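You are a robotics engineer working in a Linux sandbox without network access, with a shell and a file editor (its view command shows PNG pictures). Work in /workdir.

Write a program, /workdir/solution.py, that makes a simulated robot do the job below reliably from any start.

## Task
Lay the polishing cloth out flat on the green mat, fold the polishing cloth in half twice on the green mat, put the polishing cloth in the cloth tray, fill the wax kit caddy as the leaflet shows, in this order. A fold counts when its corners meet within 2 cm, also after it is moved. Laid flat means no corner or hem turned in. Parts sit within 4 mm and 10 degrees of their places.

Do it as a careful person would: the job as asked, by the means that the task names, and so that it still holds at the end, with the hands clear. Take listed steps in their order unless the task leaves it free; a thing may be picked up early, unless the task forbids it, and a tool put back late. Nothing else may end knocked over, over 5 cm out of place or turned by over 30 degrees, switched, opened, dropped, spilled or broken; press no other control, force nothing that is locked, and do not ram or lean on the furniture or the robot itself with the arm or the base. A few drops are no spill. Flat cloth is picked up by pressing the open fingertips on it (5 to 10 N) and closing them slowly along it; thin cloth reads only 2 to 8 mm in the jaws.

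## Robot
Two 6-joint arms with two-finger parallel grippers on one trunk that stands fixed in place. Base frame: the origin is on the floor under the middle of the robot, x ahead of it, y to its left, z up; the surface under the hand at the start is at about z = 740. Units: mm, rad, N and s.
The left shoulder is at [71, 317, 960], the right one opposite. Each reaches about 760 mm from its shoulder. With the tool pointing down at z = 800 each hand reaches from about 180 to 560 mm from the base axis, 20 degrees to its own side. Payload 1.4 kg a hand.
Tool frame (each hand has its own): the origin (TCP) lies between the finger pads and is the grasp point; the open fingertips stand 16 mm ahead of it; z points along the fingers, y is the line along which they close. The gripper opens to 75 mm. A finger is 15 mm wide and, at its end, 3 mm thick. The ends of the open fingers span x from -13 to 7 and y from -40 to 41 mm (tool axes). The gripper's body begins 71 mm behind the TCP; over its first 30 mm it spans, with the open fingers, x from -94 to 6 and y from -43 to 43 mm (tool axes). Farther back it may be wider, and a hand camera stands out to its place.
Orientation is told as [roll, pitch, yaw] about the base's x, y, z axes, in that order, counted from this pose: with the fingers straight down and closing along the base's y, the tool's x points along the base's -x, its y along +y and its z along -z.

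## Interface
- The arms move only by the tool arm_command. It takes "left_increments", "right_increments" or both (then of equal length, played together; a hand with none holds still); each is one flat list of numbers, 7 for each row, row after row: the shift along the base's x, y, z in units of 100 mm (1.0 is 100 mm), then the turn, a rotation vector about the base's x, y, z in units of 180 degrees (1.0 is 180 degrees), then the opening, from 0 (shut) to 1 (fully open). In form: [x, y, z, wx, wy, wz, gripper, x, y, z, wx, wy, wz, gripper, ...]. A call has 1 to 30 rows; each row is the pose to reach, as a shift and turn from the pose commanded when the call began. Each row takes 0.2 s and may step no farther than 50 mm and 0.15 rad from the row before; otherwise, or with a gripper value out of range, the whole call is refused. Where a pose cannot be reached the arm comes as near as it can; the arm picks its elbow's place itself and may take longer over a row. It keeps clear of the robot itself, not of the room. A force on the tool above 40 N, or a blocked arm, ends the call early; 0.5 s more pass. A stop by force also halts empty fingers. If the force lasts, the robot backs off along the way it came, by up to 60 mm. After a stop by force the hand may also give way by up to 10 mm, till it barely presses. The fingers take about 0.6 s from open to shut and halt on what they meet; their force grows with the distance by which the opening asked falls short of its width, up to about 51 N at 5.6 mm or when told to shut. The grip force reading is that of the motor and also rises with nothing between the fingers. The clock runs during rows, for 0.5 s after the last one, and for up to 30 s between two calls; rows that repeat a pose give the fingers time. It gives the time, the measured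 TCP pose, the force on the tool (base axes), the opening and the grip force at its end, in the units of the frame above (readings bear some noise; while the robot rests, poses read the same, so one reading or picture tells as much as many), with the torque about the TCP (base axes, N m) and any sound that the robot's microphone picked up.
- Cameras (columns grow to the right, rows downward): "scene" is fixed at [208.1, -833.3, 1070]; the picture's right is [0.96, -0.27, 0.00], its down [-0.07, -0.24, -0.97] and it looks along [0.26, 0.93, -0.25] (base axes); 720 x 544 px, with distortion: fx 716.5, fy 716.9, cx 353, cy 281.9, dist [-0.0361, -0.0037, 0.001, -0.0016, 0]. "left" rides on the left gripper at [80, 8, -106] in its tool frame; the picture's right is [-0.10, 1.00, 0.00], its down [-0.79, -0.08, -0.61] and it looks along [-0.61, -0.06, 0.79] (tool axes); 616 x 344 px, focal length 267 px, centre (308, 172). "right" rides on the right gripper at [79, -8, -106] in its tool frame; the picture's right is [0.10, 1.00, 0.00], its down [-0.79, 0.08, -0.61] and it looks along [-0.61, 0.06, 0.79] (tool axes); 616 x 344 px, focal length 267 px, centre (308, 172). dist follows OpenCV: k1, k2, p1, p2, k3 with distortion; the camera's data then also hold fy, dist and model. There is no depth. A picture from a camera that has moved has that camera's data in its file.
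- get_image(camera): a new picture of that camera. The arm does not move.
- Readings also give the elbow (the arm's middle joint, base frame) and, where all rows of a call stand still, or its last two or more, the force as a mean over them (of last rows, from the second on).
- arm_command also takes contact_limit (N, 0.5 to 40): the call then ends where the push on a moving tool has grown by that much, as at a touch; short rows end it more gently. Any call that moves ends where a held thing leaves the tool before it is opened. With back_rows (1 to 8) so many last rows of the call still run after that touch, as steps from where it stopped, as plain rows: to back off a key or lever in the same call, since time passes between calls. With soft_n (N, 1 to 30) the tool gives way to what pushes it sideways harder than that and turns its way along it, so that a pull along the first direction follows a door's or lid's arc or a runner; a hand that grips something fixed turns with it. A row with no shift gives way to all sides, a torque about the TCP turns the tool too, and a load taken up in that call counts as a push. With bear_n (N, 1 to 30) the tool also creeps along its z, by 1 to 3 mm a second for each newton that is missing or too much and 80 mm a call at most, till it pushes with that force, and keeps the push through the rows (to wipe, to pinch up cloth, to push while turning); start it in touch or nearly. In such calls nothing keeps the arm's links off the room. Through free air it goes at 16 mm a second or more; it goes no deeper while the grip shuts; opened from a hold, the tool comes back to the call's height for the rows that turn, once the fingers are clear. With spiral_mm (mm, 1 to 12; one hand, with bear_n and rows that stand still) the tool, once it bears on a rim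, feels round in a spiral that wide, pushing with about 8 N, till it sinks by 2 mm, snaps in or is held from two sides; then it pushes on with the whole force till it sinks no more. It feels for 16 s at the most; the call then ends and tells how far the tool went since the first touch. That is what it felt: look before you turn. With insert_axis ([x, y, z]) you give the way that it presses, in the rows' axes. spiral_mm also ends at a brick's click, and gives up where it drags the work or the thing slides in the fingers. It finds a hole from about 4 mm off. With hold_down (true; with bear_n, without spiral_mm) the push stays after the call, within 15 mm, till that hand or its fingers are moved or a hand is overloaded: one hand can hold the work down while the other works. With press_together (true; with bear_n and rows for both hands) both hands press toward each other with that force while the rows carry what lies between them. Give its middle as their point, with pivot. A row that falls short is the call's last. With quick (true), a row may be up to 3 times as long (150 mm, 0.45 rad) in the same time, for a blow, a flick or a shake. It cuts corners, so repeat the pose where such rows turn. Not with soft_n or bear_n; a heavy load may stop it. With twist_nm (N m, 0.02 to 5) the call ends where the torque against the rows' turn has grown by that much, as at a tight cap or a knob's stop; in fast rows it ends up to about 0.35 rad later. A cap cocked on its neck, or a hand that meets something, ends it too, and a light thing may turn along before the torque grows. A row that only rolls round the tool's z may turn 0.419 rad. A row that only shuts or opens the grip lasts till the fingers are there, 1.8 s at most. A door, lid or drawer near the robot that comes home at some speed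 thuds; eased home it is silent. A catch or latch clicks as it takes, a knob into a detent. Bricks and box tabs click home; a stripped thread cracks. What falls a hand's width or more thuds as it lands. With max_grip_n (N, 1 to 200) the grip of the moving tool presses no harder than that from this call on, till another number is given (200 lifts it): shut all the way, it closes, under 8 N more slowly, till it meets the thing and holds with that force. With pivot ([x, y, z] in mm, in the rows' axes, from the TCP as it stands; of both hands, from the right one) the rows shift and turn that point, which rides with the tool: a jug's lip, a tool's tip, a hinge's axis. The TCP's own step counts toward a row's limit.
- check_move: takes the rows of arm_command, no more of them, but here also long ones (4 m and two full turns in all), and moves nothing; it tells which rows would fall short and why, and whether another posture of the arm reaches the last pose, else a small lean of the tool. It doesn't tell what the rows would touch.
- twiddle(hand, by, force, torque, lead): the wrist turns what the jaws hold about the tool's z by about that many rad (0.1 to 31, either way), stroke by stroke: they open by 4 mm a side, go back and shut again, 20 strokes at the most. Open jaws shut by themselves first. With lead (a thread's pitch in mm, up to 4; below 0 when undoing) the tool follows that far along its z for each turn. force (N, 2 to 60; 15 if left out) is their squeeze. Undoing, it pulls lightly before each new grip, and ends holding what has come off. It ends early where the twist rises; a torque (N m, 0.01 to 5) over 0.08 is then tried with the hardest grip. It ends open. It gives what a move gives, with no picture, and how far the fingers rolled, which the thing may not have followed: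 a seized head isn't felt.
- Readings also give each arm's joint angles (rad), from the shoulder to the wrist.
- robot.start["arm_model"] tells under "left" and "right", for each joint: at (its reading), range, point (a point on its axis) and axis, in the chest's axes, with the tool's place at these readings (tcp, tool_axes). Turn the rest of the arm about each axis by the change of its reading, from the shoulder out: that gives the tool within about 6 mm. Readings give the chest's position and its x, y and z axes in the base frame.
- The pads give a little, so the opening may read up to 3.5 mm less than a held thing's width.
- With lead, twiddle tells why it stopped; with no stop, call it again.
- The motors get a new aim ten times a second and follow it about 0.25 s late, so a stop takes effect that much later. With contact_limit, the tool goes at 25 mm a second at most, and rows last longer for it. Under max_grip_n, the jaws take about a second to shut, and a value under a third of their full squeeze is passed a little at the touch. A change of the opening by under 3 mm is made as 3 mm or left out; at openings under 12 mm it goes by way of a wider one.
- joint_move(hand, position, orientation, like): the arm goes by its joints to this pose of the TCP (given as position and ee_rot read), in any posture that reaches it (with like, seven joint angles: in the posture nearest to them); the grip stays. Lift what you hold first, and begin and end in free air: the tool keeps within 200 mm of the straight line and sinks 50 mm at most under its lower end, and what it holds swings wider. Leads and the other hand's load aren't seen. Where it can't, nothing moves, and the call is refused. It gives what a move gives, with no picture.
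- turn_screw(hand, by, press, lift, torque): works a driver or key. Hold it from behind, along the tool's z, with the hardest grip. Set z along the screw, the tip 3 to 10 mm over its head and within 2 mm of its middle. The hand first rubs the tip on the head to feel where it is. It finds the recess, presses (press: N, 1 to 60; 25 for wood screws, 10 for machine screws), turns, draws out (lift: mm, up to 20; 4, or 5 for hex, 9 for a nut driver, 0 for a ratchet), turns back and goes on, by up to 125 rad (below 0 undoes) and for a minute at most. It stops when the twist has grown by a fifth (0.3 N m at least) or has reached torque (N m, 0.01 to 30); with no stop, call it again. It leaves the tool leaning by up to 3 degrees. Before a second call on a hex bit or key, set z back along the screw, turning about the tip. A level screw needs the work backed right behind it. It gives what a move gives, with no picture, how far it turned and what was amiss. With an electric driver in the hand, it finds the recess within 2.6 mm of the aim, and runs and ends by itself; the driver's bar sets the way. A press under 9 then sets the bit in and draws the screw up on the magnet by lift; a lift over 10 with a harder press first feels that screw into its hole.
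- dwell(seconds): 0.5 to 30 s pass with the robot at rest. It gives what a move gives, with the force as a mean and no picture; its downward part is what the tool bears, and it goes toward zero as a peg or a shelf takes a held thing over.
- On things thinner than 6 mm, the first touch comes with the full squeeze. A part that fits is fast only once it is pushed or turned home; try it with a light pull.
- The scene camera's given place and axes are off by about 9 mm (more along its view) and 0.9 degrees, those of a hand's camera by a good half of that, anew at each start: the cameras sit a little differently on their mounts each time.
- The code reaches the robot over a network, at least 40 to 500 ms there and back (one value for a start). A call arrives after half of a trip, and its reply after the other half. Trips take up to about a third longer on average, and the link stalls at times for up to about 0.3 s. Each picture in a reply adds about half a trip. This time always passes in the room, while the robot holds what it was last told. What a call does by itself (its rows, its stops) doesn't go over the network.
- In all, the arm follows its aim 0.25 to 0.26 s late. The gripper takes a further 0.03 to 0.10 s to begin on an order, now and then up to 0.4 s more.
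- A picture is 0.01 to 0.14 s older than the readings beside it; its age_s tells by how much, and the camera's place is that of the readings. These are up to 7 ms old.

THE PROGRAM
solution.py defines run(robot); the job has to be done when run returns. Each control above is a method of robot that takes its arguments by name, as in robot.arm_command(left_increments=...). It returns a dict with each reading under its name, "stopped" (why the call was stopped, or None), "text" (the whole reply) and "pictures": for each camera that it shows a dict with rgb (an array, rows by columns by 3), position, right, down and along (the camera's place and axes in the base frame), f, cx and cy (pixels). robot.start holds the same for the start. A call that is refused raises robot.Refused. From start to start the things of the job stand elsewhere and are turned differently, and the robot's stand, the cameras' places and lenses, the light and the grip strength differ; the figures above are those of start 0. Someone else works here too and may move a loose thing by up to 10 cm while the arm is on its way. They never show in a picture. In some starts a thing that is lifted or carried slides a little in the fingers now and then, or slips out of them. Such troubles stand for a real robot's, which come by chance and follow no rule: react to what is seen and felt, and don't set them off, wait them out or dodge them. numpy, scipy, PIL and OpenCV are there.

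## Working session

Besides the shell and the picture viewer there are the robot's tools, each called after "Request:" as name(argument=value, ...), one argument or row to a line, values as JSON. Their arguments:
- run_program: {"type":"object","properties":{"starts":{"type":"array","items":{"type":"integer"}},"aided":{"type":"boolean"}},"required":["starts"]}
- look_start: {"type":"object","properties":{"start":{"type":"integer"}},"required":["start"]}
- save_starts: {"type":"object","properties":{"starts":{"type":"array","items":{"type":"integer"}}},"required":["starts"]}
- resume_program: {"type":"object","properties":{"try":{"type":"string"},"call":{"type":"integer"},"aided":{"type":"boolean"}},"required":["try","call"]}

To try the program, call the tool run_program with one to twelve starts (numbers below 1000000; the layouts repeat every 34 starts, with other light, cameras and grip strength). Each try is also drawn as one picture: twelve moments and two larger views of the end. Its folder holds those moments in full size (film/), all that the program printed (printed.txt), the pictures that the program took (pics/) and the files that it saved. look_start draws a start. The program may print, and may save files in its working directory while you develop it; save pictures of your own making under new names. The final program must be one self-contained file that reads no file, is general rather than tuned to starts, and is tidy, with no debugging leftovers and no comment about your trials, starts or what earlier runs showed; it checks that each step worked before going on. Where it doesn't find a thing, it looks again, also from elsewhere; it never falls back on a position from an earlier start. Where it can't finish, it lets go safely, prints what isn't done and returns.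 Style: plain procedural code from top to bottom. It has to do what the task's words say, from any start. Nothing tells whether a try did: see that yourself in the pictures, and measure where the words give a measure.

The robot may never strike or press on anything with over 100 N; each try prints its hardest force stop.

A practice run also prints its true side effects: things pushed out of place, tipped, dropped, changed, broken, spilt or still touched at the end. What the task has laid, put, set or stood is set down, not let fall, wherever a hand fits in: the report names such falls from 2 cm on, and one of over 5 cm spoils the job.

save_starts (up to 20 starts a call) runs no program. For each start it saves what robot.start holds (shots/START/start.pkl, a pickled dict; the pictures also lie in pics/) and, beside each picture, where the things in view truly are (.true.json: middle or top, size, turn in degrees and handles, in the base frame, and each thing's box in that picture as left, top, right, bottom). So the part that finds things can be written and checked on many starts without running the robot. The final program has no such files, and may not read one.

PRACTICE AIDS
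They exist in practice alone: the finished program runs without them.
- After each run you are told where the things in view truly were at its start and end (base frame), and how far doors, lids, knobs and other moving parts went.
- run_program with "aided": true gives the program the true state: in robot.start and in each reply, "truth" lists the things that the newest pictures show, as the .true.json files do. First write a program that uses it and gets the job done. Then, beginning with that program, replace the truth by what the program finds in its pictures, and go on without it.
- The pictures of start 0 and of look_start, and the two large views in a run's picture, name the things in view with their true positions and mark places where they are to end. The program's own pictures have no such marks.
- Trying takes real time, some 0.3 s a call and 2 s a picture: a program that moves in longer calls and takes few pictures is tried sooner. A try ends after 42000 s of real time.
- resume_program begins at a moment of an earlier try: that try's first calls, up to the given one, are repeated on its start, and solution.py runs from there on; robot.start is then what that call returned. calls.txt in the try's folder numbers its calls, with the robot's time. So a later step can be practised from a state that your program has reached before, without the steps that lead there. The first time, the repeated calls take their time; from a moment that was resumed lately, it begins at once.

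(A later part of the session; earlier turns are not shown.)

Request:
run_program(
  starts=[170,176,199,173,181,178,197,196,194,180,189,172],
  aided=true,
)

```text
start 170: the program ran to its end; ended at 424 s after 247 calls; force stops 0; side effects: none; picture: runs/039_start170/film.png
truly, at the start (base frame, mm): polishing cloth middle [389.0, 99.0, 767.0], its own corners [[392.0, 162.0, 744.0], [471.0, 117.0, 750.0], [313.0, 26.0, 744.0], [366.0, 171.0, 752.0]], 24% lying open; tray top [440.0, -255.0, 744.0], turned -90.0 degrees; wax kit caddy middle [607.0, 544.0, 755.0], turned 47.0 degrees; polish bottle middle [419.0, 408.0, 797.0], turned 140.0 degrees; glass rinse bottle middle [284.0, 472.0, 795.0], turned 106.0 degrees; tire gel bottle middle [330.0, 388.0, 790.0], turned 35.0 degrees; detailing brush middle [695.0, 348.0, 806.0], turned -95.0 degrees; car wax tin middle [353.0, 685.0, 763.0], turned -129.0 degrees; buffing pad middle [408.0, 509.0, 767.0], turned -121.0 degrees; waxing pad middle [514.0, 367.0, 767.0], turned -111.0 degrees; cloth tray middle [440.0, -255.0, 754.0], turned -90.0 degrees
truly, at the end (base frame, mm): polishing cloth middle [389.0, 99.0, 767.0], its own corners [[392.0, 162.0, 744.0], [471.0, 117.0, 750.0], [313.0, 26.0, 744.0], [366.0, 171.0, 752.0]], 24% lying open; tray top [440.0, -255.0, 744.0], turned -90.0 degrees; wax kit caddy middle [605.0, 544.0, 755.0], turned 47.0 degrees; polish bottle middle [526.0, 506.0, 805.0], turned 143.0 degrees; glass rinse bottle middle [569.0, 548.0, 803.0], turned 87.0 degrees; tire gel bottle middle [607.0, 593.0, 798.0], turned 27.0 degrees; detailing brush middle [643.0, 628.0, 810.0], turned -75.0 degrees; car wax tin middle [575.0, 468.0, 771.0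], turned 178.0 degrees; buffing pad middle [630.0, 528.0, 775.0], turned -90.0 degrees; waxing pad middle [675.0, 580.0, 775.0], turned -75.0 degrees; cloth tray middle [440.0, -255.0, 754.0], turned -90.0 degrees
   99 s: the polish bottle stands in the caddy
  128 s: the glass rinse bottle stands in the caddy
  164 s: the tire gel bottle stands in the caddy
  209 s: the detailing brush stands in the caddy
  316 s: the car wax tin stands in the caddy
  352 s: the buffing pad stands in the caddy
  412 s: the waxing pad stands in the caddy

start 176: the program ran to its end; ended at 366 s after 192 calls; force stops 0; side effects: none; picture: runs/039_start176/film.png
truly, at the start (base frame, mm): polishing cloth middle [341.0, 68.0, 762.0], its own corners [[376.0, 119.0, 744.0], [446.0, 52.0, 758.0], [257.0, 36.0, 744.0], [318.0, 134.0, 744.0]], 24% lying open; green mat top [340.0, 0.0, 743.0], turned -90.0 degrees; tray top [340.0, -355.0, 744.0], turned -90.0 degrees; wax kit caddy middle [447.0, 417.0, 755.0], turned 81.0 degrees; polish bottle middle [314.0, 347.0, 797.0], turned -54.0 degrees; glass rinse bottle middle [210.0, 431.0, 795.0], turned 132.0 degrees; tire gel bottle middle [319.0, 425.0, 790.0], turned 40.0 degrees; detailing brush middle [576.0, 262.0, 806.0], turned -82.0 degrees; car wax tin middle [225.0, 275.0, 763.0], turned -117.0 degrees; buffing pad middle [320.0, 574.0, 767.0], turned -76.0 degrees; waxing pad middle [177.0, 361.0, 767.0], turned -74.0 degrees; cloth tray middle [340.0, -355.0, 754.0], turned -90.0 degrees; drying block middle [576.0, 262.0, 755.0], turned -82.0 degrees
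truly, at the end (base frame, mm): polishing cloth middle [341.0, 68.0, 762.0], its own corners [[376.0, 119.0, 744.0], [446.0, 52.0, 758.0], [257.0, 36.0, 744.0], [318.0, 134.0, 744.0]], 24% lying open; tray top [340.0, -355.0, 744.0], turned -90.0 degrees; wax kit caddy middle [446.0, 417.0, 755.0], turned 81.0 degrees; polish bottle middle [403.0, 343.0, 805.0], turned -58.0 degrees; glass rinse bottle middle [411.0, 401.0, 803.0], turned 112.0 degrees; tire gel bottle middle [420.0, 457.0, 798.0], turned 45.0 degrees; detailing brush middle [428.0, 507.0, 810.0], turned -52.0 degrees; car wax tin middle [465.0, 338.0, 771.0], turned -108.0 degrees; buffing pad middle [473.0, 415.0, 775.0], turned -113.0 degrees; waxing pad middle [486.0, 486.0, 775.0], turned -142.0 degrees; cloth tray middle [340.0, -355.0, 754.0], turned -90.0 degrees
  103 s: the polish bottle stands in the caddy
  155 s: the glass rinse bottle stands in the caddy
  183 s: the tire gel bottle stands in the caddy
  220 s: the detailing brush stands in the caddy
  253 s: the car wax tin stands in the caddy
  287 s: the buffing pad stands in the caddy
  355 s: the waxing pad stands in the caddy

start 199: the program ran to its end; ended at 699 s after 345 calls; force stops 0; side effects: none; picture: runs/039_start199/film.png
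truly, at the start (base frame, mm): polishing cloth middle [460.0, -51.0, 764.0], its own corners [[498.0, 6.0, 744.0], [552.0, -74.0, 750.0], [367.0, -65.0, 744.0], [481.0, 21.0, 744.0]], 27% lying open; green mat top [490.0, -100.0, 743.0], turned -90.0 degrees; tray top [490.0, -455.0, 744.0], turned -90.0 degrees; wax kit caddy middle [646.0, 349.0, 755.0], turned 66.0 degrees; polish bottle middle [439.0, 196.0, 797.0], turned 44.0 degrees; glass rinse bottle middle [480.0, 382.0, 795.0], turned -78.0 degrees; tire gel bottle middle [587.0, 149.0, 790.0], turned -45.0 degrees; detailing brush middle [719.0, 105.0, 806.0], turned -82.0 degrees; car wax tin middle [362.0, 192.0, 763.0], turned -95.0 degrees; buffing pad middle [381.0, 375.0, 767.0], turned -82.0 degrees; waxing pad middle [347.0, 298.0, 767.0], turned -36.0 degrees; drying block middle [719.0, 105.0, 755.0], turned -82.0 degrees
truly, at the end (base frame, mm): polishing cloth middle [460.0, -51.0, 764.0], its own corners [[498.0, 6.0, 744.0], [552.0, -74.0, 750.0], [367.0, -65.0, 744.0], [481.0, 21.0, 744.0]], 27% lying open; green mat top [490.0, -100.0, 743.0], turned -90.0 degrees; tray top [490.0, -455.0, 744.0], turned -90.0 degrees; wax kit caddy middle [645.0, 348.0, 755.0], turned 67.0 degrees; polish bottle middle [585.0, 288.0, 805.0], turned 55.0 degrees; glass rinse bottle middle [608.0, 340.0, 803.0], turned -81.0 degrees; tire gel bottle middle [633.0, 397.0, 798.0], turned -34.0 degrees; detailing brush middle [653.0, 441.0, 810.0], turned -40.0 degrees; car wax tin middle [640.0, 269.0, 771.0], turned -108.0 degrees; buffing pad middle [670.0, 339.0, 775.0], turned -82.0 degrees; waxing pad middle [702.0, 408.0, 775.0], turned -57.0 degrees; cloth tray middle [490.0, -455.0, 754.0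], turned -90.0 degrees
  136 s: the polish bottle stands in the caddy
  170 s: the glass rinse bottle stands in the caddy
  216 s: the tire gel bottle stands in the caddy
  273 s: the detailing brush stands in the caddy
  318 s: the car wax tin stands in the caddy
  373 s: the buffing pad stands in the caddy
  452 s: the waxing pad stands in the caddy
  460 s: the detailing brush has toppled and is set in again

start 173: the program ran to its end; ended at 570 s after 265 calls; force stops 0; side effects: none; picture: runs/039_start173/film.png
truly, at the start (base frame, mm): polishing cloth middle [461.0, 136.0, 765.0], its own corners [[501.0, 185.0, 744.0], [548.0, 113.0, 752.0], [355.0, 112.0, 744.0], [479.0, 203.0, 761.0]], 25% lying open; green mat top [440.0, 150.0, 743.0], turned -90.0 degrees; tray top [440.0, -205.0, 744.0], turned -90.0 degrees; wax kit caddy middle [543.0, 599.0, 755.0], turned 85.0 degrees; polish bottle middle [718.0, 475.0, 797.0], turned -14.0 degrees; glass rinse bottle middle [418.0, 590.0, 795.0], turned -120.0 degrees; tire gel bottle middle [524.0, 403.0, 790.0], turned 97.0 degrees; detailing brush middle [611.0, 412.0, 806.0], turned -85.0 degrees; car wax tin middle [282.0, 429.0, 763.0], turned -79.0 degrees; buffing pad middle [313.0, 587.0, 767.0], turned 23.0 degrees; waxing pad middle [310.0, 513.0, 767.0], turned -75.0 degrees; cloth tray middle [440.0, -205.0, 754.0], turned -90.0 degrees
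truly, at the end (base frame, mm): polishing cloth middle [461.0, 136.0, 765.0], its own corners [[501.0, 185.0, 744.0], [548.0, 113.0, 752.0], [355.0, 112.0, 744.0], [479.0, 203.0, 761.0]], 25% lying open; green mat top [440.0, 150.0, 743.0], turned -90.0 degrees; tray top [440.0, -205.0, 744.0], turned -90.0 degrees; wax kit caddy middle [541.0, 595.0, 755.0], turned 84.0 degrees; polish bottle middle [504.0, 520.0, 805.0], turned 14.0 degrees; glass rinse bottle middle [507.0, 577.0, 803.0], turned -125.0 degrees; tire gel bottle middle [514.0, 636.0, 798.0], turned 136.0 degrees; detailing brush middle [501.0, 671.0, 806.0], turned -61.0 degrees; car wax tin middle [559.0, 518.0, 771.0], turned -147.0 degrees; buffing pad middle [567.0, 595.0, 775.0], turned -4.0 degrees; waxing pad middle [576.0, 677.0, 776.0], turned -10.0 degrees; cloth tray middle [440.0, -205.0, 754.0], turned -90.0 degrees
  114 s: the polish bottle stands in the caddy
  146 s: the glass rinse bottle stands in the caddy
  193 s: the tire gel bottle stands in the caddy
  252 s: the detailing brush stands in the caddy
  302 s: the car wax tin stands in the caddy
  351 s: the buffing pad stands in the caddy
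solution.py:2221: RuntimeWarning: invalid value encountered in divide
  log("   solid", colours, to_local("mat", pose), "yaw %.1f" % (pose[2] / DEG), "match %.2f" % (total / area)[0], "area %.2f" % (area[0] / size ** 2))  #DEV
the waxing pad is not in the caddy

start 181: the program ran to its end; ended at 453 s after 254 calls; force stops 0; side effects: none; picture: runs/039_start181/film.png
truly, at the start (base frame, mm): polishing cloth middle [399.0, 140.0, 761.0], its own corners [[448.0, 189.0, 744.0], [494.0, 111.0, 754.0], [309.0, 128.0, 744.0], [421.0, 206.0, 755.0]], 28% lying open; green mat top [390.0, 100.0, 743.0], turned -90.0 degrees; tray top [390.0, -255.0, 744.0], turned -90.0 degrees; wax kit caddy middle [564.0, 542.0, 755.0], turned 125.0 degrees; polish bottle middle [287.0, 448.0, 797.0], turned -11.0 degrees; glass rinse bottle middle [485.0, 368.0, 795.0], turned 6.0 degrees; tire gel bottle middle [326.0, 585.0, 790.0], turned -135.0 degrees; detailing brush middle [624.0, 311.0, 806.0], turned -63.0 degrees; car wax tin middle [255.0, 365.0, 763.0], turned 3.0 degrees; buffing pad middle [357.0, 509.0, 767.0], turned 172.0 degrees; waxing pad middle [397.0, 376.0, 767.0], turned 150.0 degrees; cloth tray middle [390.0, -255.0, 754.0], turned -90.0 degrees; drying block middle [624.0, 311.0, 755.0], turned -63.0 degrees
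truly, at the end (base frame, mm): polishing cloth middle [399.0, 140.0, 761.0], its own corners [[448.0, 189.0, 744.0], [494.0, 111.0, 754.0], [309.0, 128.0, 744.0], [421.0, 206.0, 755.0]], 28% lying open; wax kit caddy middle [563.0, 542.0, 755.0], turned 125.0 degrees; polish bottle middle [582.0, 460.0, 805.0], turned -36.0 degrees; glass rinse bottle middle [547.0, 508.0, 803.0], turned 18.0 degrees; tire gel bottle middle [514.0, 557.0, 798.0], turned -152.0 degrees; detailing brush middle [488.0, 596.0, 810.0], turned -16.0 degrees; car wax tin middle [627.0, 497.0, 771.0], turned -55.0 degrees; buffing pad middle [582.0, 562.0, 775.0], turned 172.0 degrees; waxing pad middle [553.0, 628.0, 778.0], turned 110.0 degrees; cloth tray middle [390.0, -255.0, 754.0], turned -90.0 degrees
   96 s: the polish bottle stands in the caddy
  124 s: the glass rinse bottle stands in the caddy
  150 s: the tire gel bottle stands in the caddy
  218 s: the detailing brush stands in the caddy
  257 s: the car wax tin stands in the caddy
  306 s: the buffing pad stands in the caddy
the waxing pad is not in the caddy

start 178: the program ran to its end; ended at 347 s after 190 calls; force stops 0; side effects: none; picture: runs/039_start178/film.png
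truly, at the start (base frame, mm): polishing cloth middle [479.0, -138.0, 761.0], its own corners [[527.0, -86.0, 744.0], [574.0, -161.0, 752.0], [399.0, -151.0, 744.0], [495.0, -60.0, 744.0]], 28% lying open; green mat top [490.0, -100.0, 743.0], turned -90.0 degrees; tray top [490.0, -455.0, 744.0], turned -90.0 degrees; wax kit caddy middle [583.0, 339.0, 755.0], turned 77.0 degrees; polish bottle middle [435.0, 174.0, 797.0], turned -22.0 degrees; glass rinse bottle middle [376.0, 352.0, 795.0], turned -85.0 degrees; tire gel bottle middle [454.0, 421.0, 790.0], turned -177.0 degrees; detailing brush middle [727.0, 34.0, 806.0], turned -101.0 degrees; car wax tin middle [344.0, 203.0, 763.0], turned -68.0 degrees; buffing pad middle [345.0, 420.0, 767.0], turned 81.0 degrees; waxing pad middle [626.0, 159.0, 767.0], turned -121.0 degrees; cloth tray middle [490.0, -455.0, 754.0], turned -90.0 degrees
truly, at the end (base frame, mm): polishing cloth middle [479.0, -138.0, 761.0], its own corners [[527.0, -86.0, 744.0], [574.0, -161.0, 752.0], [399.0, -151.0, 744.0], [495.0, -60.0, 744.0]], 28% lying open; tray top [490.0, -455.0, 744.0], turned -90.0 degrees; wax kit caddy middle [583.0, 339.0, 755.0], turned 77.0 degrees; polish bottle middle [534.0, 268.0, 805.0], turned -10.0 degrees; glass rinse bottle middle [546.0, 324.0, 803.0], turned -96.0 degrees; tire gel bottle middle [559.0, 381.0, 798.0], turned 180.0 degrees; detailing brush middle [574.0, 429.0, 810.0], turned -63.0 degrees; car wax tin middle [592.0, 261.0, 771.0], turned -51.0 degrees; buffing pad middle [609.0, 335.0, 775.0], turned 86.0 degrees; waxing pad middle [625.0, 405.0, 775.0], turned -48.0 degrees; cloth tray middle [490.0, -455.0, 754.0], turned -90.0 degrees
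   90 s: the polish bottle stands in the caddy
  117 s: the glass rinse bottle stands in the caddy
  144 s: the tire gel bottle stands in the caddy
  196 s: the detailing brush stands in the caddy
  243 s: the car wax tin stands in the caddy
  289 s: the buffing pad stands in the caddy
  335 s: the waxing pad stands in the caddy

start 197: the program ran to its end; ended at 420 s after 253 calls; force stops 0; side effects: none; picture: runs/039_start197/film.png
truly, at the start (base frame, mm): polishing cloth middle [460.0, 42.0, 763.0], its own corners [[501.0, 97.0, 744.0], [550.0, 19.0, 753.0], [366.0, 30.0, 744.0], [478.0, 117.0, 744.0]], 25% lying open; green mat top [490.0, 0.0, 743.0], turned -90.0 degrees; tray top [490.0, -355.0, 744.0], turned -90.0 degrees; wax kit caddy middle [664.0, 469.0, 755.0], turned -125.0 degrees; polish bottle middle [344.0, 302.0, 797.0], turned -160.0 degrees; glass rinse bottle middle [428.0, 270.0, 795.0], turned 48.0 degrees; tire gel bottle middle [618.0, 255.0, 790.0], turned 109.0 degrees; detailing brush middle [754.0, 264.0, 806.0], turned -83.0 degrees; car wax tin middle [506.0, 277.0, 763.0], turned 74.0 degrees; buffing pad middle [372.0, 409.0, 767.0], turned 80.0 degrees; waxing pad middle [410.0, 548.0, 767.0], turned 7.0 degrees; cloth tray middle [490.0, -355.0, 754.0], turned -90.0 degrees
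truly, at the end (base frame, mm): polishing cloth middle [460.0, 42.0, 763.0], its own corners [[501.0, 97.0, 744.0], [550.0, 19.0, 753.0], [366.0, 30.0, 744.0], [478.0, 117.0, 744.0]], 25% lying open; green mat top [490.0, 0.0, 743.0], turned -90.0 degrees; tray top [490.0, -355.0, 744.0], turned -90.0 degrees; wax kit caddy middle [660.0, 470.0, 755.0], turned -123.0 degrees; polish bottle middle [731.0, 520.0, 805.0], turned -95.0 degrees; glass rinse bottle middle [695.0, 468.0, 803.0], turned 78.0 degrees; tire gel bottle middle [664.0, 421.0, 798.0], turned 122.0 degrees; detailing brush middle [637.0, 376.0, 810.0], turned -64.0 degrees; car wax tin middle [674.0, 547.0, 771.0], turned 91.0 degrees; buffing pad middle [632.0, 481.0, 775.0], turned 74.0 degrees; waxing pad middle [595.0, 422.0, 775.0], turned -62.0 degrees; cloth tray middle [490.0, -355.0, 754.0], turned -90.0 degrees
  159 s: the polish bottle stands in the caddy
  199 s: the glass rinse bottle stands in the caddy
  253 s: the tire gel bottle stands in the caddy
  300 s: the detailing brush stands in the caddy
  347 s: the car wax tin stands in the caddy
  376 s: the buffing pad stands in the caddy
  411 s: the waxing pad stands in the caddy

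start 196: the program ran to its end; ended at 365 s after 195 calls; force stops 0; side effects: none; picture: runs/039_start196/film.png
truly, at the start (base frame, mm): polishing cloth middle [388.0, -115.0, 766.0], its own corners [[379.0, -45.0, 744.0], [471.0, -80.0, 745.0], [307.0, -186.0, 744.0], [374.0, -54.0, 745.0]], 25% lying open; green mat top [440.0, -50.0, 743.0], turned -90.0 degrees; tray top [440.0, -405.0, 744.0], turned -90.0 degrees; wax kit caddy middle [643.0, 324.0, 755.0], turned 171.0 degrees; polish bottle middle [457.0, 212.0, 797.0], turned -174.0 degrees; glass rinse bottle middle [318.0, 467.0, 795.0], turned -76.0 degrees; tire gel bottle middle [686.0, 51.0, 790.0], turned 159.0 degrees; detailing brush middle [665.0, 170.0, 806.0], turned -105.0 degrees; car wax tin middle [433.0, 311.0, 763.0], turned 155.0 degrees; buffing pad middle [396.0, 393.0, 767.0], turned 176.0 degrees; waxing pad middle [296.0, 292.0, 767.0], turned 22.0 degrees; cloth tray middle [440.0, -405.0, 754.0], turned -90.0 degrees
truly, at the end (base frame, mm): polishing cloth middle [388.0, -115.0, 766.0], its own corners [[379.0, -45.0, 744.0], [471.0, -80.0, 745.0], [307.0, -186.0, 744.0], [374.0, -54.0, 745.0]], 25% lying open; tray top [440.0, -405.0, 744.0], turned -90.0 degrees; wax kit caddy middle [642.0, 324.0, 755.0], turned 172.0 degrees; polish bottle middle [716.0, 285.0, 805.0], turned -157.0 degrees; glass rinse bottle middle [655.0, 291.0, 803.0], turned -110.0 degrees; tire gel bottle middle [599.0, 301.0, 798.0], turned 179.0 degrees; detailing brush middle [548.0, 308.0, 810.0], turned -96.0 degrees; car wax tin middle [719.0, 342.0, 771.0], turned 138.0 degrees; buffing pad middle [641.0, 354.0, 775.0], turned 138.0 degrees; waxing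 pad middle [572.0, 365.0, 775.0], turned 120.0 degrees; cloth tray middle [440.0, -405.0, 754.0], turned -90.0 degrees
  124 s: the polish bottle stands in the caddy
  159 s: the glass rinse bottle stands in the caddy
  190 s: the tire gel bottle stands in the caddy
  228 s: the detailing brush stands in the caddy
  264 s: the car wax tin stands in the caddy
  298 s: the buffing pad stands in the caddy
  352 s: the waxing pad stands in the caddy

start 194: the program ran to its end; ended at 433 s after 269 calls; force stops 0; side effects: none; picture: runs/039_start194/film.png
truly, at the start (base frame, mm): polishing cloth middle [398.0, 207.0, 765.0], its own corners [[412.0, 264.0, 744.0], [483.0, 217.0, 752.0], [310.0, 145.0, 746.0], [369.0, 283.0, 744.0]], 25% lying open; tray top [440.0, -205.0, 744.0], turned -90.0 degrees; wax kit caddy middle [540.0, 629.0, 755.0], turned -91.0 degrees; polish bottle middle [476.0, 398.0, 797.0], turned 46.0 degrees; glass rinse bottle middle [420.0, 697.0, 795.0], turned -171.0 degrees; tire gel bottle middle [375.0, 626.0, 790.0], turned 21.0 degrees; detailing brush middle [654.0, 460.0, 806.0], turned -72.0 degrees; car wax tin middle [355.0, 394.0, 763.0], turned 99.0 degrees; buffing pad middle [304.0, 626.0, 767.0], turned 85.0 degrees; waxing pad middle [349.0, 484.0, 767.0], turned -146.0 degrees; cloth tray middle [440.0, -205.0, 754.0], turned -90.0 degrees
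truly, at the end (base frame, mm): polishing cloth middle [398.0, 207.0, 765.0], its own corners [[412.0, 264.0, 744.0], [483.0, 217.0, 752.0], [310.0, 145.0, 746.0], [369.0, 283.0, 744.0]], 25% lying open; green mat top [440.0, 150.0, 743.0], turned -90.0 degrees; tray top [440.0, -205.0, 744.0], turned -90.0 degrees; wax kit caddy middle [539.0, 628.0, 755.0], turned -91.0 degrees; polish bottle middle [572.0, 709.0, 805.0], turned 64.0 degrees; glass rinse bottle middle [570.0, 646.0, 803.0], turned -180.0 degrees; tire gel bottle middle [566.0, 586.0, 798.0], turned 10.0 degrees; detailing brush middle [566.0, 538.0, 810.0], turned -60.0 degrees; car wax tin middle [510.0, 700.0, 771.0], turned 97.0 degrees; buffing pad middle [509.0, 622.0, 775.0], turned 73.0 degrees; waxing pad middle [508.0, 550.0, 775.0], turned -172.0 degrees
  111 s: the polish bottle stands in the caddy
  147 s: the glass rinse bottle stands in the caddy
  184 s: the tire gel bottle stands in the caddy
  325 s: the detailing brush stands in the caddy
  355 s: the car wax tin stands in the caddy
  389 s: the buffing pad stands in the caddy
  423 s: the waxing pad stands in the caddy

start 180: the program ran to its end; ended at 356 s after 185 calls; force stops 0; side effects: none; picture: runs/039_start180/film.png
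truly, at the start (base frame, mm): polishing cloth middle [424.0, 66.0, 761.0], its own corners [[438.0, 130.0, 744.0], [518.0, 83.0, 748.0], [351.0, 13.0, 744.0], [393.0, 153.0, 744.0]], 28% lying open; tray top [440.0, -305.0, 744.0], turned -90.0 degrees; wax kit caddy middle [633.0, 466.0, 755.0], turned -18.0 degrees; polish bottle middle [436.0, 462.0, 797.0], turned 162.0 degrees; glass rinse bottle middle [303.0, 419.0, 795.0], turned -113.0 degrees; tire gel bottle middle [434.0, 331.0, 790.0], turned -18.0 degrees; detailing brush middle [603.0, 314.0, 806.0], turned -85.0 degrees; car wax tin middle [279.0, 341.0, 763.0], turned -95.0 degrees; buffing pad middle [344.0, 617.0, 767.0], turned -103.0 degrees; waxing pad middle [333.0, 511.0, 767.0], turned -42.0 degrees; drying block middle [603.0, 314.0, 755.0], turned -85.0 degrees; cloth tray middle [440.0, -305.0, 754.0], turned -90.0 degrees
truly, at the end (base frame, mm): polishing cloth middle [424.0, 66.0, 761.0], its own corners [[438.0, 130.0, 744.0], [518.0, 83.0, 748.0], [351.0, 13.0, 744.0], [393.0, 153.0, 744.0]], 28% lying open; green mat top [440.0, 50.0, 743.0], turned -90.0 degrees; tray top [440.0, -305.0, 744.0], turned -90.0 degrees; wax kit caddy middle [633.0, 466.0, 755.0], turned -18.0 degrees; polish bottle middle [563.0, 518.0, 805.0], turned 164.0 degrees; glass rinse bottle middle [622.0, 501.0, 803.0], turned -107.0 degrees; tire gel bottle middle [677.0, 485.0, 798.0], turned 33.0 degrees; detailing brush middle [724.0, 468.0, 810.0], turned -68.0 degrees; car wax tin middle [553.0, 461.0, 771.0], turned 157.0 degrees; buffing pad middle [625.0, 437.0, 775.0], turned -140.0 degrees; waxing pad middle [694.0, 415.0, 775.0], turned -84.0 degrees; cloth tray middle [440.0, -305.0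, 754.0], turned -90.0 degrees
   97 s: the polish bottle stands in the caddy
  138 s: the glass rinse bottle stands in the caddy
  177 s: the tire gel bottle stands in the caddy
  233 s: the detailing brush stands in the caddy
  264 s: the car wax tin stands in the caddy
  301 s: the buffing pad stands in the caddy
  345 s: the waxing pad stands in the caddy

start 189: the program ran to its end; ended at 501 s after 293 calls; force stops 0; side effects: none; picture: runs/039_start189/film.png
truly, at the start (base frame, mm): polishing cloth middle [452.0, 128.0, 762.0], its own corners [[452.0, 198.0, 744.0], [541.0, 162.0, 747.0], [368.0, 70.0, 744.0], [358.0, 188.0, 744.0]], 29% lying open; green mat top [440.0, 100.0, 743.0], turned -90.0 degrees; tray top [440.0, -255.0, 744.0], turned -90.0 degrees; wax kit caddy middle [583.0, 592.0, 755.0], turned -121.0 degrees; polish bottle middle [401.0, 608.0, 797.0], turned 17.0 degrees; glass rinse bottle middle [309.0, 662.0, 795.0], turned -104.0 degrees; tire gel bottle middle [588.0, 362.0, 790.0], turned 121.0 degrees; detailing brush middle [658.0, 344.0, 806.0], turned -98.0 degrees; car wax tin middle [349.0, 372.0, 763.0], turned -154.0 degrees; buffing pad middle [414.0, 499.0, 767.0], turned -99.0 degrees; waxing pad middle [444.0, 392.0, 767.0], turned -4.0 degrees; cloth tray middle [440.0, -255.0, 754.0], turned -90.0 degrees
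truly, at the end (base frame, mm): polishing cloth middle [452.0, 128.0, 762.0], its own corners [[452.0, 198.0, 744.0], [541.0, 162.0, 747.0], [368.0, 70.0, 744.0], [358.0, 188.0, 744.0]], 29% lying open; green mat top [440.0, 100.0, 743.0], turned -90.0 degrees; tray top [440.0, -255.0, 744.0], turned -90.0 degrees; wax kit caddy middle [573.0, 587.0, 755.0], turned -124.0 degrees; polish bottle middle [645.0, 637.0, 805.0], turned 0.0 degrees; glass rinse bottle middle [606.0, 586.0, 803.0], turned -131.0 degrees; tire gel bottle middle [580.0, 539.0, 798.0], turned 135.0 degrees; detailing brush middle [554.0, 498.0, 810.0], turned -87.0 degrees; car wax tin middle [588.0, 664.0, 771.0], turned -178.0 degrees; buffing pad middle [546.0, 599.0, 775.0], turned -99.0 degrees; waxing pad middle [509.0, 540.0, 775.0], turned 127.0 degrees; cloth tray middle [440.0, -255.0, 754.0], turned -90.0 degrees
  187 s: the polish bottle stands in the caddy
  290 s: the glass rinse bottle stands in the caddy
  329 s: the tire gel bottle stands in the caddy
  364 s: the detailing brush stands in the caddy
  402 s: the car wax tin stands in the caddy
  443 s: the buffing pad stands in the caddy
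  493 s: the waxing pad stands in the caddy

start 172: the program ran to its end; ended at 355 s after 207 calls; force stops 0; side effects: none; picture: runs/039_start172/film.png
truly, at the start (base frame, mm): polishing cloth middle [360.0, 182.0, 764.0], its own corners [[393.0, 230.0, 744.0], [458.0, 163.0, 760.0], [283.0, 141.0, 744.0], [343.0, 256.0, 744.0]], 27% lying open; green mat top [340.0, 150.0, 743.0], turned -90.0 degrees; tray top [340.0, -205.0, 744.0], turned -90.0 degrees; wax kit caddy middle [515.0, 562.0, 755.0], turned -155.0 degrees; polish bottle middle [380.0, 406.0, 797.0], turned 110.0 degrees; glass rinse bottle middle [315.0, 476.0, 795.0], turned -69.0 degrees; tire gel bottle middle [331.0, 599.0, 790.0], turned -42.0 degrees; detailing brush middle [576.0, 393.0, 806.0], turned -101.0 degrees; car wax tin middle [240.0, 410.0, 763.0], turned -86.0 degrees; buffing pad middle [251.0, 607.0, 767.0], turned 155.0 degrees; waxing pad middle [205.0, 516.0, 767.0], turned -77.0 degrees; cloth tray middle [340.0, -205.0, 754.0], turned -90.0 degrees; leaflet middle [665.0, 89.0, 873.0], turned -93.0 degrees
truly, at the end (base frame, mm): polishing cloth middle [360.0, 182.0, 764.0], its own corners [[393.0, 230.0, 744.0], [458.0, 163.0, 760.0], [283.0, 141.0, 744.0], [343.0, 256.0, 744.0]], 27% lying open; green mat top [340.0, 150.0, 743.0], turned -90.0 degrees; tray top [340.0, -205.0, 744.0], turned -90.0 degrees; wax kit caddy middle [515.0, 561.0, 755.0], turned -156.0 degrees; polish bottle middle [601.0, 565.0, 805.0], turned 110.0 degrees; glass rinse bottle middle [543.0, 539.0, 803.0], turned -72.0 degrees; tire gel bottle middle [493.0, 519.0, 798.0], turned -66.0 degrees; detailing brush middle [447.0, 496.0, 810.0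], turned -81.0 degrees; car wax tin middle [568.0, 618.0, 771.0], turned 177.0 degrees; buffing pad middle [498.0, 584.0, 775.0], turned 110.0 degrees; waxing pad middle [433.0, 555.0, 775.0], turned -60.0 degrees; cloth tray middle [340.0, -205.0, 754.0], turned -90.0 degrees; drying block middle [571.0, 393.0, 755.0], turned -102.0 degrees
  115 s: the polish bottle stands in the caddy
  142 s: the glass rinse bottle stands in the caddy
  183 s: the tire gel bottle stands in the caddy
  217 s: the detailing brush stands in the caddy
  286 s: the car wax tin stands in the caddy
  316 s: the buffing pad stands in the caddy
  345 s: the waxing pad stands in the caddy
```

```bash
cd /workdir; for s in 173 181; do echo "=== $s"; awk '/TAKEN|SEATED|SINK|FAILED|GIVEUP|LOW|GRIP|HELD|MISSING|STANDS|CRASH|SEEN/' runs/039_start$s/log.txt | awk '$1>300' | cut -c1-200 | head -70; done
```

```text
=== 173
 301.7  1040 SEATED car wax tin match 0.61 off [-0.2  0.5 -2.6]
 301.7  1041 GRIP buffing pad cost 3.5 ('tilt', 28, 'clear', 33, 'at', array([-2.,  0.,  8.]))
 307.2  1056 SEEN buffing pad match 0.87 shift [ 2.6 -0.5  0. ]
 314.7  1076 GRIPPED buffing pad width 17.2 force 16.7 off [ 0.5  0.2 -0.6]
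 316.5  1086 HELD buffing pad match 0.81 foot shift [ 0.9 -0.9  1.2] along -1.5 turn [ 0.2 -0.1 -0.1]
 316.5  1086 TAKEN buffing pad True
 321.9  1108 HELD buffing pad match 0.75 foot shift [ 3.4 -1.8  2.6] along -3.9 turn [ 0.6 -2.  -0.3]
 326.5  1127 HELD buffing pad match 0.84 foot shift [ 0.1 -1.   3.8] along -3.4 turn [ 0.3 -1.9 -0.1]
 331.3  1149 HELD buffing pad match 0.74 foot shift [ 2.3 -1.9  2.9] along -3.6 turn [ 0.5 -2.1 -0.3]
 334.2  1159 SINK buffing pad foot [4.2 2.6] z 785.3 lean [ 5.5 -9.5]
 339.0  1185 SINK buffing pad foot [-1.5 -2.5] z 753.2 lean [ 5.5 -9.5]
 340.8  1195 SINK buffing pad foot [-1.3 -3.6] z 750.7 lean [ 5.5 -9.5]
 340.8  1199 HELD buffing pad match 0.00 foot shift [0. 0. 0.] along -0.0 turn [-0. -0.  0.]
 340.8  1199 HELD buffing pad match 0.00 foot shift [0.  0.  0.1] along -0.1 turn [-0.  -0.1  0. ]
 340.8  1199 LOW buffing pad [ 3.4 -1.7] 750.7254344199364
 346.7  1222 SEATED buffing pad match 0.00 off [-0. -0. -0.]
 350.8  1235 SEATED buffing pad match 0.85 off [-1.5 -0.9 -2.6]
 350.8  1236 GRIP waxing pad cost 18.8 ('tilt', 49, 'clear', 33, 'at', array([-2.,  0.,  8.]))
 356.4  1254 SEEN waxing pad match 0.90 shift [ 6.9 -0.   0. ]
 364.1  1276 GRIPPED waxing pad width 17.0 force 16.4 off [-0.1 -0.3 -0.5]
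 365.9  1287 HELD waxing pad match 0.87 foot shift [ 0.6 -0.1 -5.7] along 3.2 turn [-0.2  1.9  0.3]
 365.9  1287 TAKEN waxing pad True
 371.5  1311 HELD waxing pad match 0.86 foot shift [-0.4 -1.7 -3.1] along 2.3 turn [ 0.3  2.1 -0.3]
 376.9  1335 HELD waxing pad match 0.86 foot shift [-0.4  0.6 -3.7] along 2.8 turn [-0.5  1.1  0.5]
 382.4  1358 HELD waxing pad match 0.87 foot shift [ 0.   0.1 -4.6] along 3.0 turn [ 0.1  1.8 -0.1]
 385.5  1369 SINK waxing pad foot [2.8 4.5] z 782.6 lean [ 5.5 -9.5]
 390.4  1397 SINK waxing pad foot [ 1.4 -3.3] z 765.2 lean [ 5.5 -9.5]
 393.6  1414 HELD waxing pad match 0.81 foot shift [-0.7 -0.2 -3. ] along 2.5 turn [-0.   1.8  0.1]
 396.5  1422 SINK waxing pad foot [-0.7 -6.3] z 777.7 lean [-11.   0.]
 401.3  1447 SINK waxing pad foot [-0.5  4. ] z 765.9 lean [-11.   0.]
 404.5  1464 HELD waxing pad match 0.78 foot shift [-1.8  0.4 -1.4] along 2.3 turn [-0.1  1.3  0.2]
 407.4  1473 SINK waxing pad foot [-1.8  2.9] z 783.1 lean [7.1 4.1]
 412.4  1495 SINK waxing pad foot [ 4.7 -4.1] z 768.7 lean [7.1 4.1]
 415.6  1511 HELD waxing pad match 0.88 foot shift [ 0.2 -0.3 -4.5] along 2.8 turn [-0.   2.9  0.1]
 418.5  1519 SINK waxing pad foot [5.3 2.3] z 785.2 lean [  2.8 -10.6]
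 423.3  1537 SINK waxing pad foot [ 1.3 -2.4] z 766.6 lean [  2.8 -10.6]
 426.5  1549 HELD waxing pad match -0.16 foot shift [-1.7  0.9 -1.4] along 2.2 turn [-0.3  1.4  0.3]
 426.5  1549 HELD waxing pad match 0.36 foot shift [-48.6   3.   22. ] along 22.2 turn [ -0.7 -44.7   0.4]
 429.4  1555 SINK waxing pad foot [-4.2 -2.6] z 786.1 lean [ 2.8 10.6]
 434.2  1573 SINK waxing pad foot [ 6.4 -5.1] z 776.1 lean [ 2.8 10.6]
 437.4  1586 HELD waxing pad match 0.31 foot shift [-8.7  4.3  2.8] along 4.7 turn [-2.1 -6.9  2.4]
 437.4  1586 HELD waxing pad match 0.67 foot shift [-25.2   2.6  16.2] along 8.3 turn [ -1.  -22.8   0.9]
 437.4  1586 SINK waxing pad foot [ 35.4 -20.4] z 808.1 lean [-11.   0.]
 440.2  1596 HELD waxing pad match -0.10 foot shift [-13.5   3.2   8.3] along 4.8 turn [-1.6 -9.8  1.8]
 440.2  1596 HELD waxing pad match 0.01 foot shift [-47.2   4.   23.4] along 20.2 turn [ -1.5 -43.1   1.4]
 451.7  1630 GRIP waxing pad cost 21.5 ('tilt', 49, 'clear', 16, 'at', array([ 2.,  0., 14.]))
 455.5  1639 SEEN waxing pad match 0.91 shift [-4.8 -4.3  0. ]
 465.3  1661 GRIPPED waxing pad width 17.8 force 16.8 off [7.2 1.1 4.5]
 467.0  1669 HELD waxing pad match 0.88 foot shift [ 0.4  0.  -0.6] along 0.1 turn [-0.3  1.4  0.3]
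 467.0  1669 TAKEN waxing pad True
 470.1  1679 HELD waxing pad match 0.88 foot shift [-0.2  0.5 -0.6] along 0.6 turn [-0.4  0.5  0.5]
 477.6  1705 HELD waxing pad match 0.86 foot shift [-0.  -0.2  0.2] along -0.1 turn [ 0.   0.7 -0. ]
 485.1  1732 HELD waxing pad match 0.88 foot shift [ 0.1  0.5 -1.2] along 0.7 turn [-0.6  0.5  0.7]
 488.0  1739 SINK waxing pad foot [-6.1 -3.8] z 778.5 lean [-4.1  7.1]
 492.8  1754 SINK waxing pad foot [7.9 7.7] z 761.5 lean [-4.1  7.1]
 494.6  1759 SINK waxing pad foot [ 6.9 -2.7] z 776.9 lean [-4.1  7.1]
 496.9  1767 SINK waxing pad foot [4.1 2.4] z 762.6 lean [-4.1  7.1]
 496.9  1771 HELD waxing pad match -0.38 foot shift [ 3.  -1.6  1.8] along -3.4 turn [ 0.5 -1.1 -0.6]
 496.9  1771 HELD waxing pad match 0.52 foot shift [ -0.2   0.2 -16.2] along 10.9 turn [-0.8 24.4  0.9]
 496.9  1771 LOW waxing pad [-1.9  4.4] 762.6010366309613
 502.9  1790 SEATED waxing pad match -0.44 off [-0.6  2.8 33.8]
 509.9  1807 SEATED waxing pad match -0.91 off [-3.4 11.8 26.9]
 509.9  1807 SEATED waxing pad match -0.97 off [ 4.5 17.  -8.7]
 513.4  1816 SEATED waxing pad match -0.27 off [ 1.9 12.9 -6.3]
 513.4  1816 SEATED waxing pad match -0.45 off [  5.    9.8 -12.4]
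 520.3  1833 SEATED waxing pad match -0.21 off [-3.2 14.2  2.8]
 520.3  1833 SEATED waxing pad match -0.68 off [-9.7  8.1 39.5]
 524.1  1843 SEATED waxing pad match -0.62 off [-8.5 14.2 35.3]
 524.1  1843 SEATED waxing pad match -0.45 off [-0.9 11.1 12.4]
 527.1  1851 MISSING []
=== 181
 300.9  1124 SINK buffing pad foot [1.6 1.3] z 748.5 lean [-5.5  9.5]
 300.9  1126 HELD buffing pad match 0.72 foot shift [ 6.3 -2.6 -0.2] along -2.8 turn [ 1.   0.8 -0.5]
 300.9  1126 HELD buffing pad match 0.69 foot shift [ 7.3 -1.3 -3.8] along -0.0 turn [ 0.4 -0.  -0.2]
 300.9  1126 LOW buffing pad [-8.6 -4.7] 748.5330799421602
 305.8  1145 SEATED buffing pad match 0.80 off [-2.2  1.  -3.8]
 305.8  1148 GRIP waxing pad cost 19.7 ('tilt', 28, 'clear', 75, 'at', array([ 0.,  0., 15.]))
 311.9  1164 SEEN waxing pad match 0.89 shift [6.3 0.5 0. ]
 318.1  1183 GRIPPED waxing pad width 15.5 force 17.3 off [ 0.3 -0.2 -0.8]
 319.5  1190 HELD waxing pad match 0.84 foot shift [ 1.   0.9 -0.2] along -0.3 turn [ 0.2 -0.3 -0.1]
 319.5  1190 TAKEN waxing pad True
 324.1  1211 HELD waxing pad match 0.31 foot shift [0.6 2.6 3.7] along -3.5 turn [-1.5  0.3  0.8]
 324.1  1211 HELD waxing pad match 0.29 foot shift [1.7 1.1 2.3] along -2.9 turn [-0.3 -1.3  0.2]
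 328.7  1231 HELD waxing pad match 0.69 foot shift [ 2.1  0.9 -1.6] along 0.4 turn [-0.1  0.5  0.1]
 331.2  1243 HELD waxing pad match 0.89 foot shift [ 0.9  1.3 -0.2] along -0.3 turn [-0.2 -0.4  0.1]
 335.1  1261 HELD waxing pad match 0.03 foot shift [2.7 1.5 3.8] along -4.6 turn [-1.1 -0.1  0.6]
 335.1  1261 HELD waxing pad match 0.02 foot shift [-1.9  1.4 11. ] along -8.8 turn [-1.1 -2.9  0.6]
 337.3  1269 SINK waxing pad foot [ 6.9 -0.9] z 780.5 lean [ 5.5 -9.5]
 341.7  1294 SINK waxing pad foot [-6.4 -0.4] z 766.6 lean [ 5.5 -9.5]
 344.3  1308 HELD waxing pad match 0.04 foot shift [4.6 1.7 3. ] along -4.8 turn [-1.   3.2  0.5]
 344.3  1308 HELD waxing pad match 0.09 foot shift [5.3 1.4 5.5] along -7.3 turn [-1.   7.7  0.5]
 346.5  1317 SINK waxing pad foot [-4.6  1.7] z 782.8 lean [-5.5  9.5]
 351.0  1340 SINK waxing pad foot [ 4.9 -6.1] z 758.9 lean [-5.5  9.5]
 352.4  1347 SINK waxing pad foot [ 1.4 -2.5] z 758.8 lean [-5.5  9.5]
 352.4  1349 HELD waxing pad match -0.10 foot shift [ 5.7  1.  -2.2] along -0.8 turn [-0.3  8.2  0.1]
 352.4  1349 HELD waxing pad match 0.15 foot shift [11.4  1.  -3.1] along -2.6 turn [-0.2 20.6  0.1]
 352.4  1349 LOW waxing pad [1.2 2.6] 758.7795646797523
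 357.4  1368 SEATED waxing pad match -0.16 off [ 1.8 -0.9 14.3]
 361.3  1380 SEATED waxing pad match -0.08 off [6.8 4.7 8.7]
 361.3  1380 SEATED waxing pad match -0.04 off [5.6 5.4 8.9]
 363.7  1387 SEATED waxing pad match 0.06 off [7.4 7.3 7.4]
 363.7  1387 SEATED waxing pad match 0.11 off [6.5 6.6 8.9]
 369.4  1405 SEATED waxing pad match 0.16 off [5.9 5.7 7. ]
 369.4  1405 SEATED waxing pad match 0.25 off [3.6 4.3 7.7]
 372.9  1416 SEATED waxing pad match 0.22 off [6.5 5.9 8.1]
 372.9  1416 SEATED waxing pad match 0.25 off [ 5.8  5.2 15. ]
 374.9  1423 MISSING []
 374.9  1425 GRIP waxing pad cost inf None
 374.9  1425 TAKEN waxing pad False
 374.9  1425 FAILED waxing pad None 74.5
 378.6  1436 MISSING []
 378.6  1438 GRIP waxing pad cost 76.5 ('tilt', 76, 'clear', 4, 'at', array([ 3.,  0., 12.]))
 386.1  1457 SEEN waxing pad match 0.42 shift [ 6.5 -0.3 -3.2]
 386.1  1457 TAKEN waxing pad False
 386.1  1457 FAILED waxing pad None 42.5
 391.2  1471 MISSING []
 391.2  1474 GRIP waxing pad cost 69.6 ('tilt', 69, 'clear', 11, 'at', array([ 3., -0., 13.]))
 398.8  1493 SEEN waxing pad match 0.56 shift [-2.7  1.3 -2.2]
 405.7  1513 GRIPPED waxing pad width 13.7 force 16.9 off [ 0.1  1.  -0.9]
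 407.1  1521 HELD waxing pad match 0.41 foot shift [-3.8  4.6  2.1] along 2.9 turn [-1.1  1.2  3. ]
 407.1  1521 HELD waxing pad match 0.34 foot shift [-3.7  1.3 -0.4] along 3.6 turn [-0.3  1.3  0.8]
 407.1  1521 TAKEN waxing pad True
 411.8  1541 HELD waxing pad match 0.80 foot shift [-1.8  2.2 -2.3] along 2.5 turn [-0.8  1.5  2.2]
 416.4  1559 HELD waxing pad match 0.67 foot shift [-3.   1.3 -1.3] along 3.2 turn [-0.2 -0.3  0.7]
 418.6  1568 HELD waxing pad match 0.66 foot shift [-4.   2.3  0.1] along 3.7 turn [-0.5 -0.6  1.5]
 423.0  1582 HELD waxing pad match 0.85 foot shift [-2.6  2.3 -0.5] along 2.6 turn [-0.7  2.6  2. ]
 425.2  1587 SINK waxing pad foot [-3.8  4.7] z 781.9 lean [4.1 7.1]
 428.7  1597 SINK waxing pad foot [ 8.4 -9.1] z 758.2 lean [4.1 7.1]
 428.7  1597 FAILED waxing pad stopped in row 14 (left hand): the held thing left the tool; the commanded pose is now the measured one 0.0
 435.3  1615 MISSING []
 435.3  1617 GRIP waxing pad cost inf None
 435.3  1617 TAKEN waxing pad False
 435.3  1617 FAILED waxing pad None 74.9
 442.2  1634 MISSING []
 442.2  1635 GRIP waxing pad cost inf None
 442.2  1635 TAKEN waxing pad False
 442.2  1635 FAILED waxing pad None 74.9
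 447.1  1646 MISSING []
 447.1  1647 GRIP waxing pad cost inf None
 447.1  1647 TAKEN waxing pad False
 447.1  1647 FAILED waxing pad None 74.9
```

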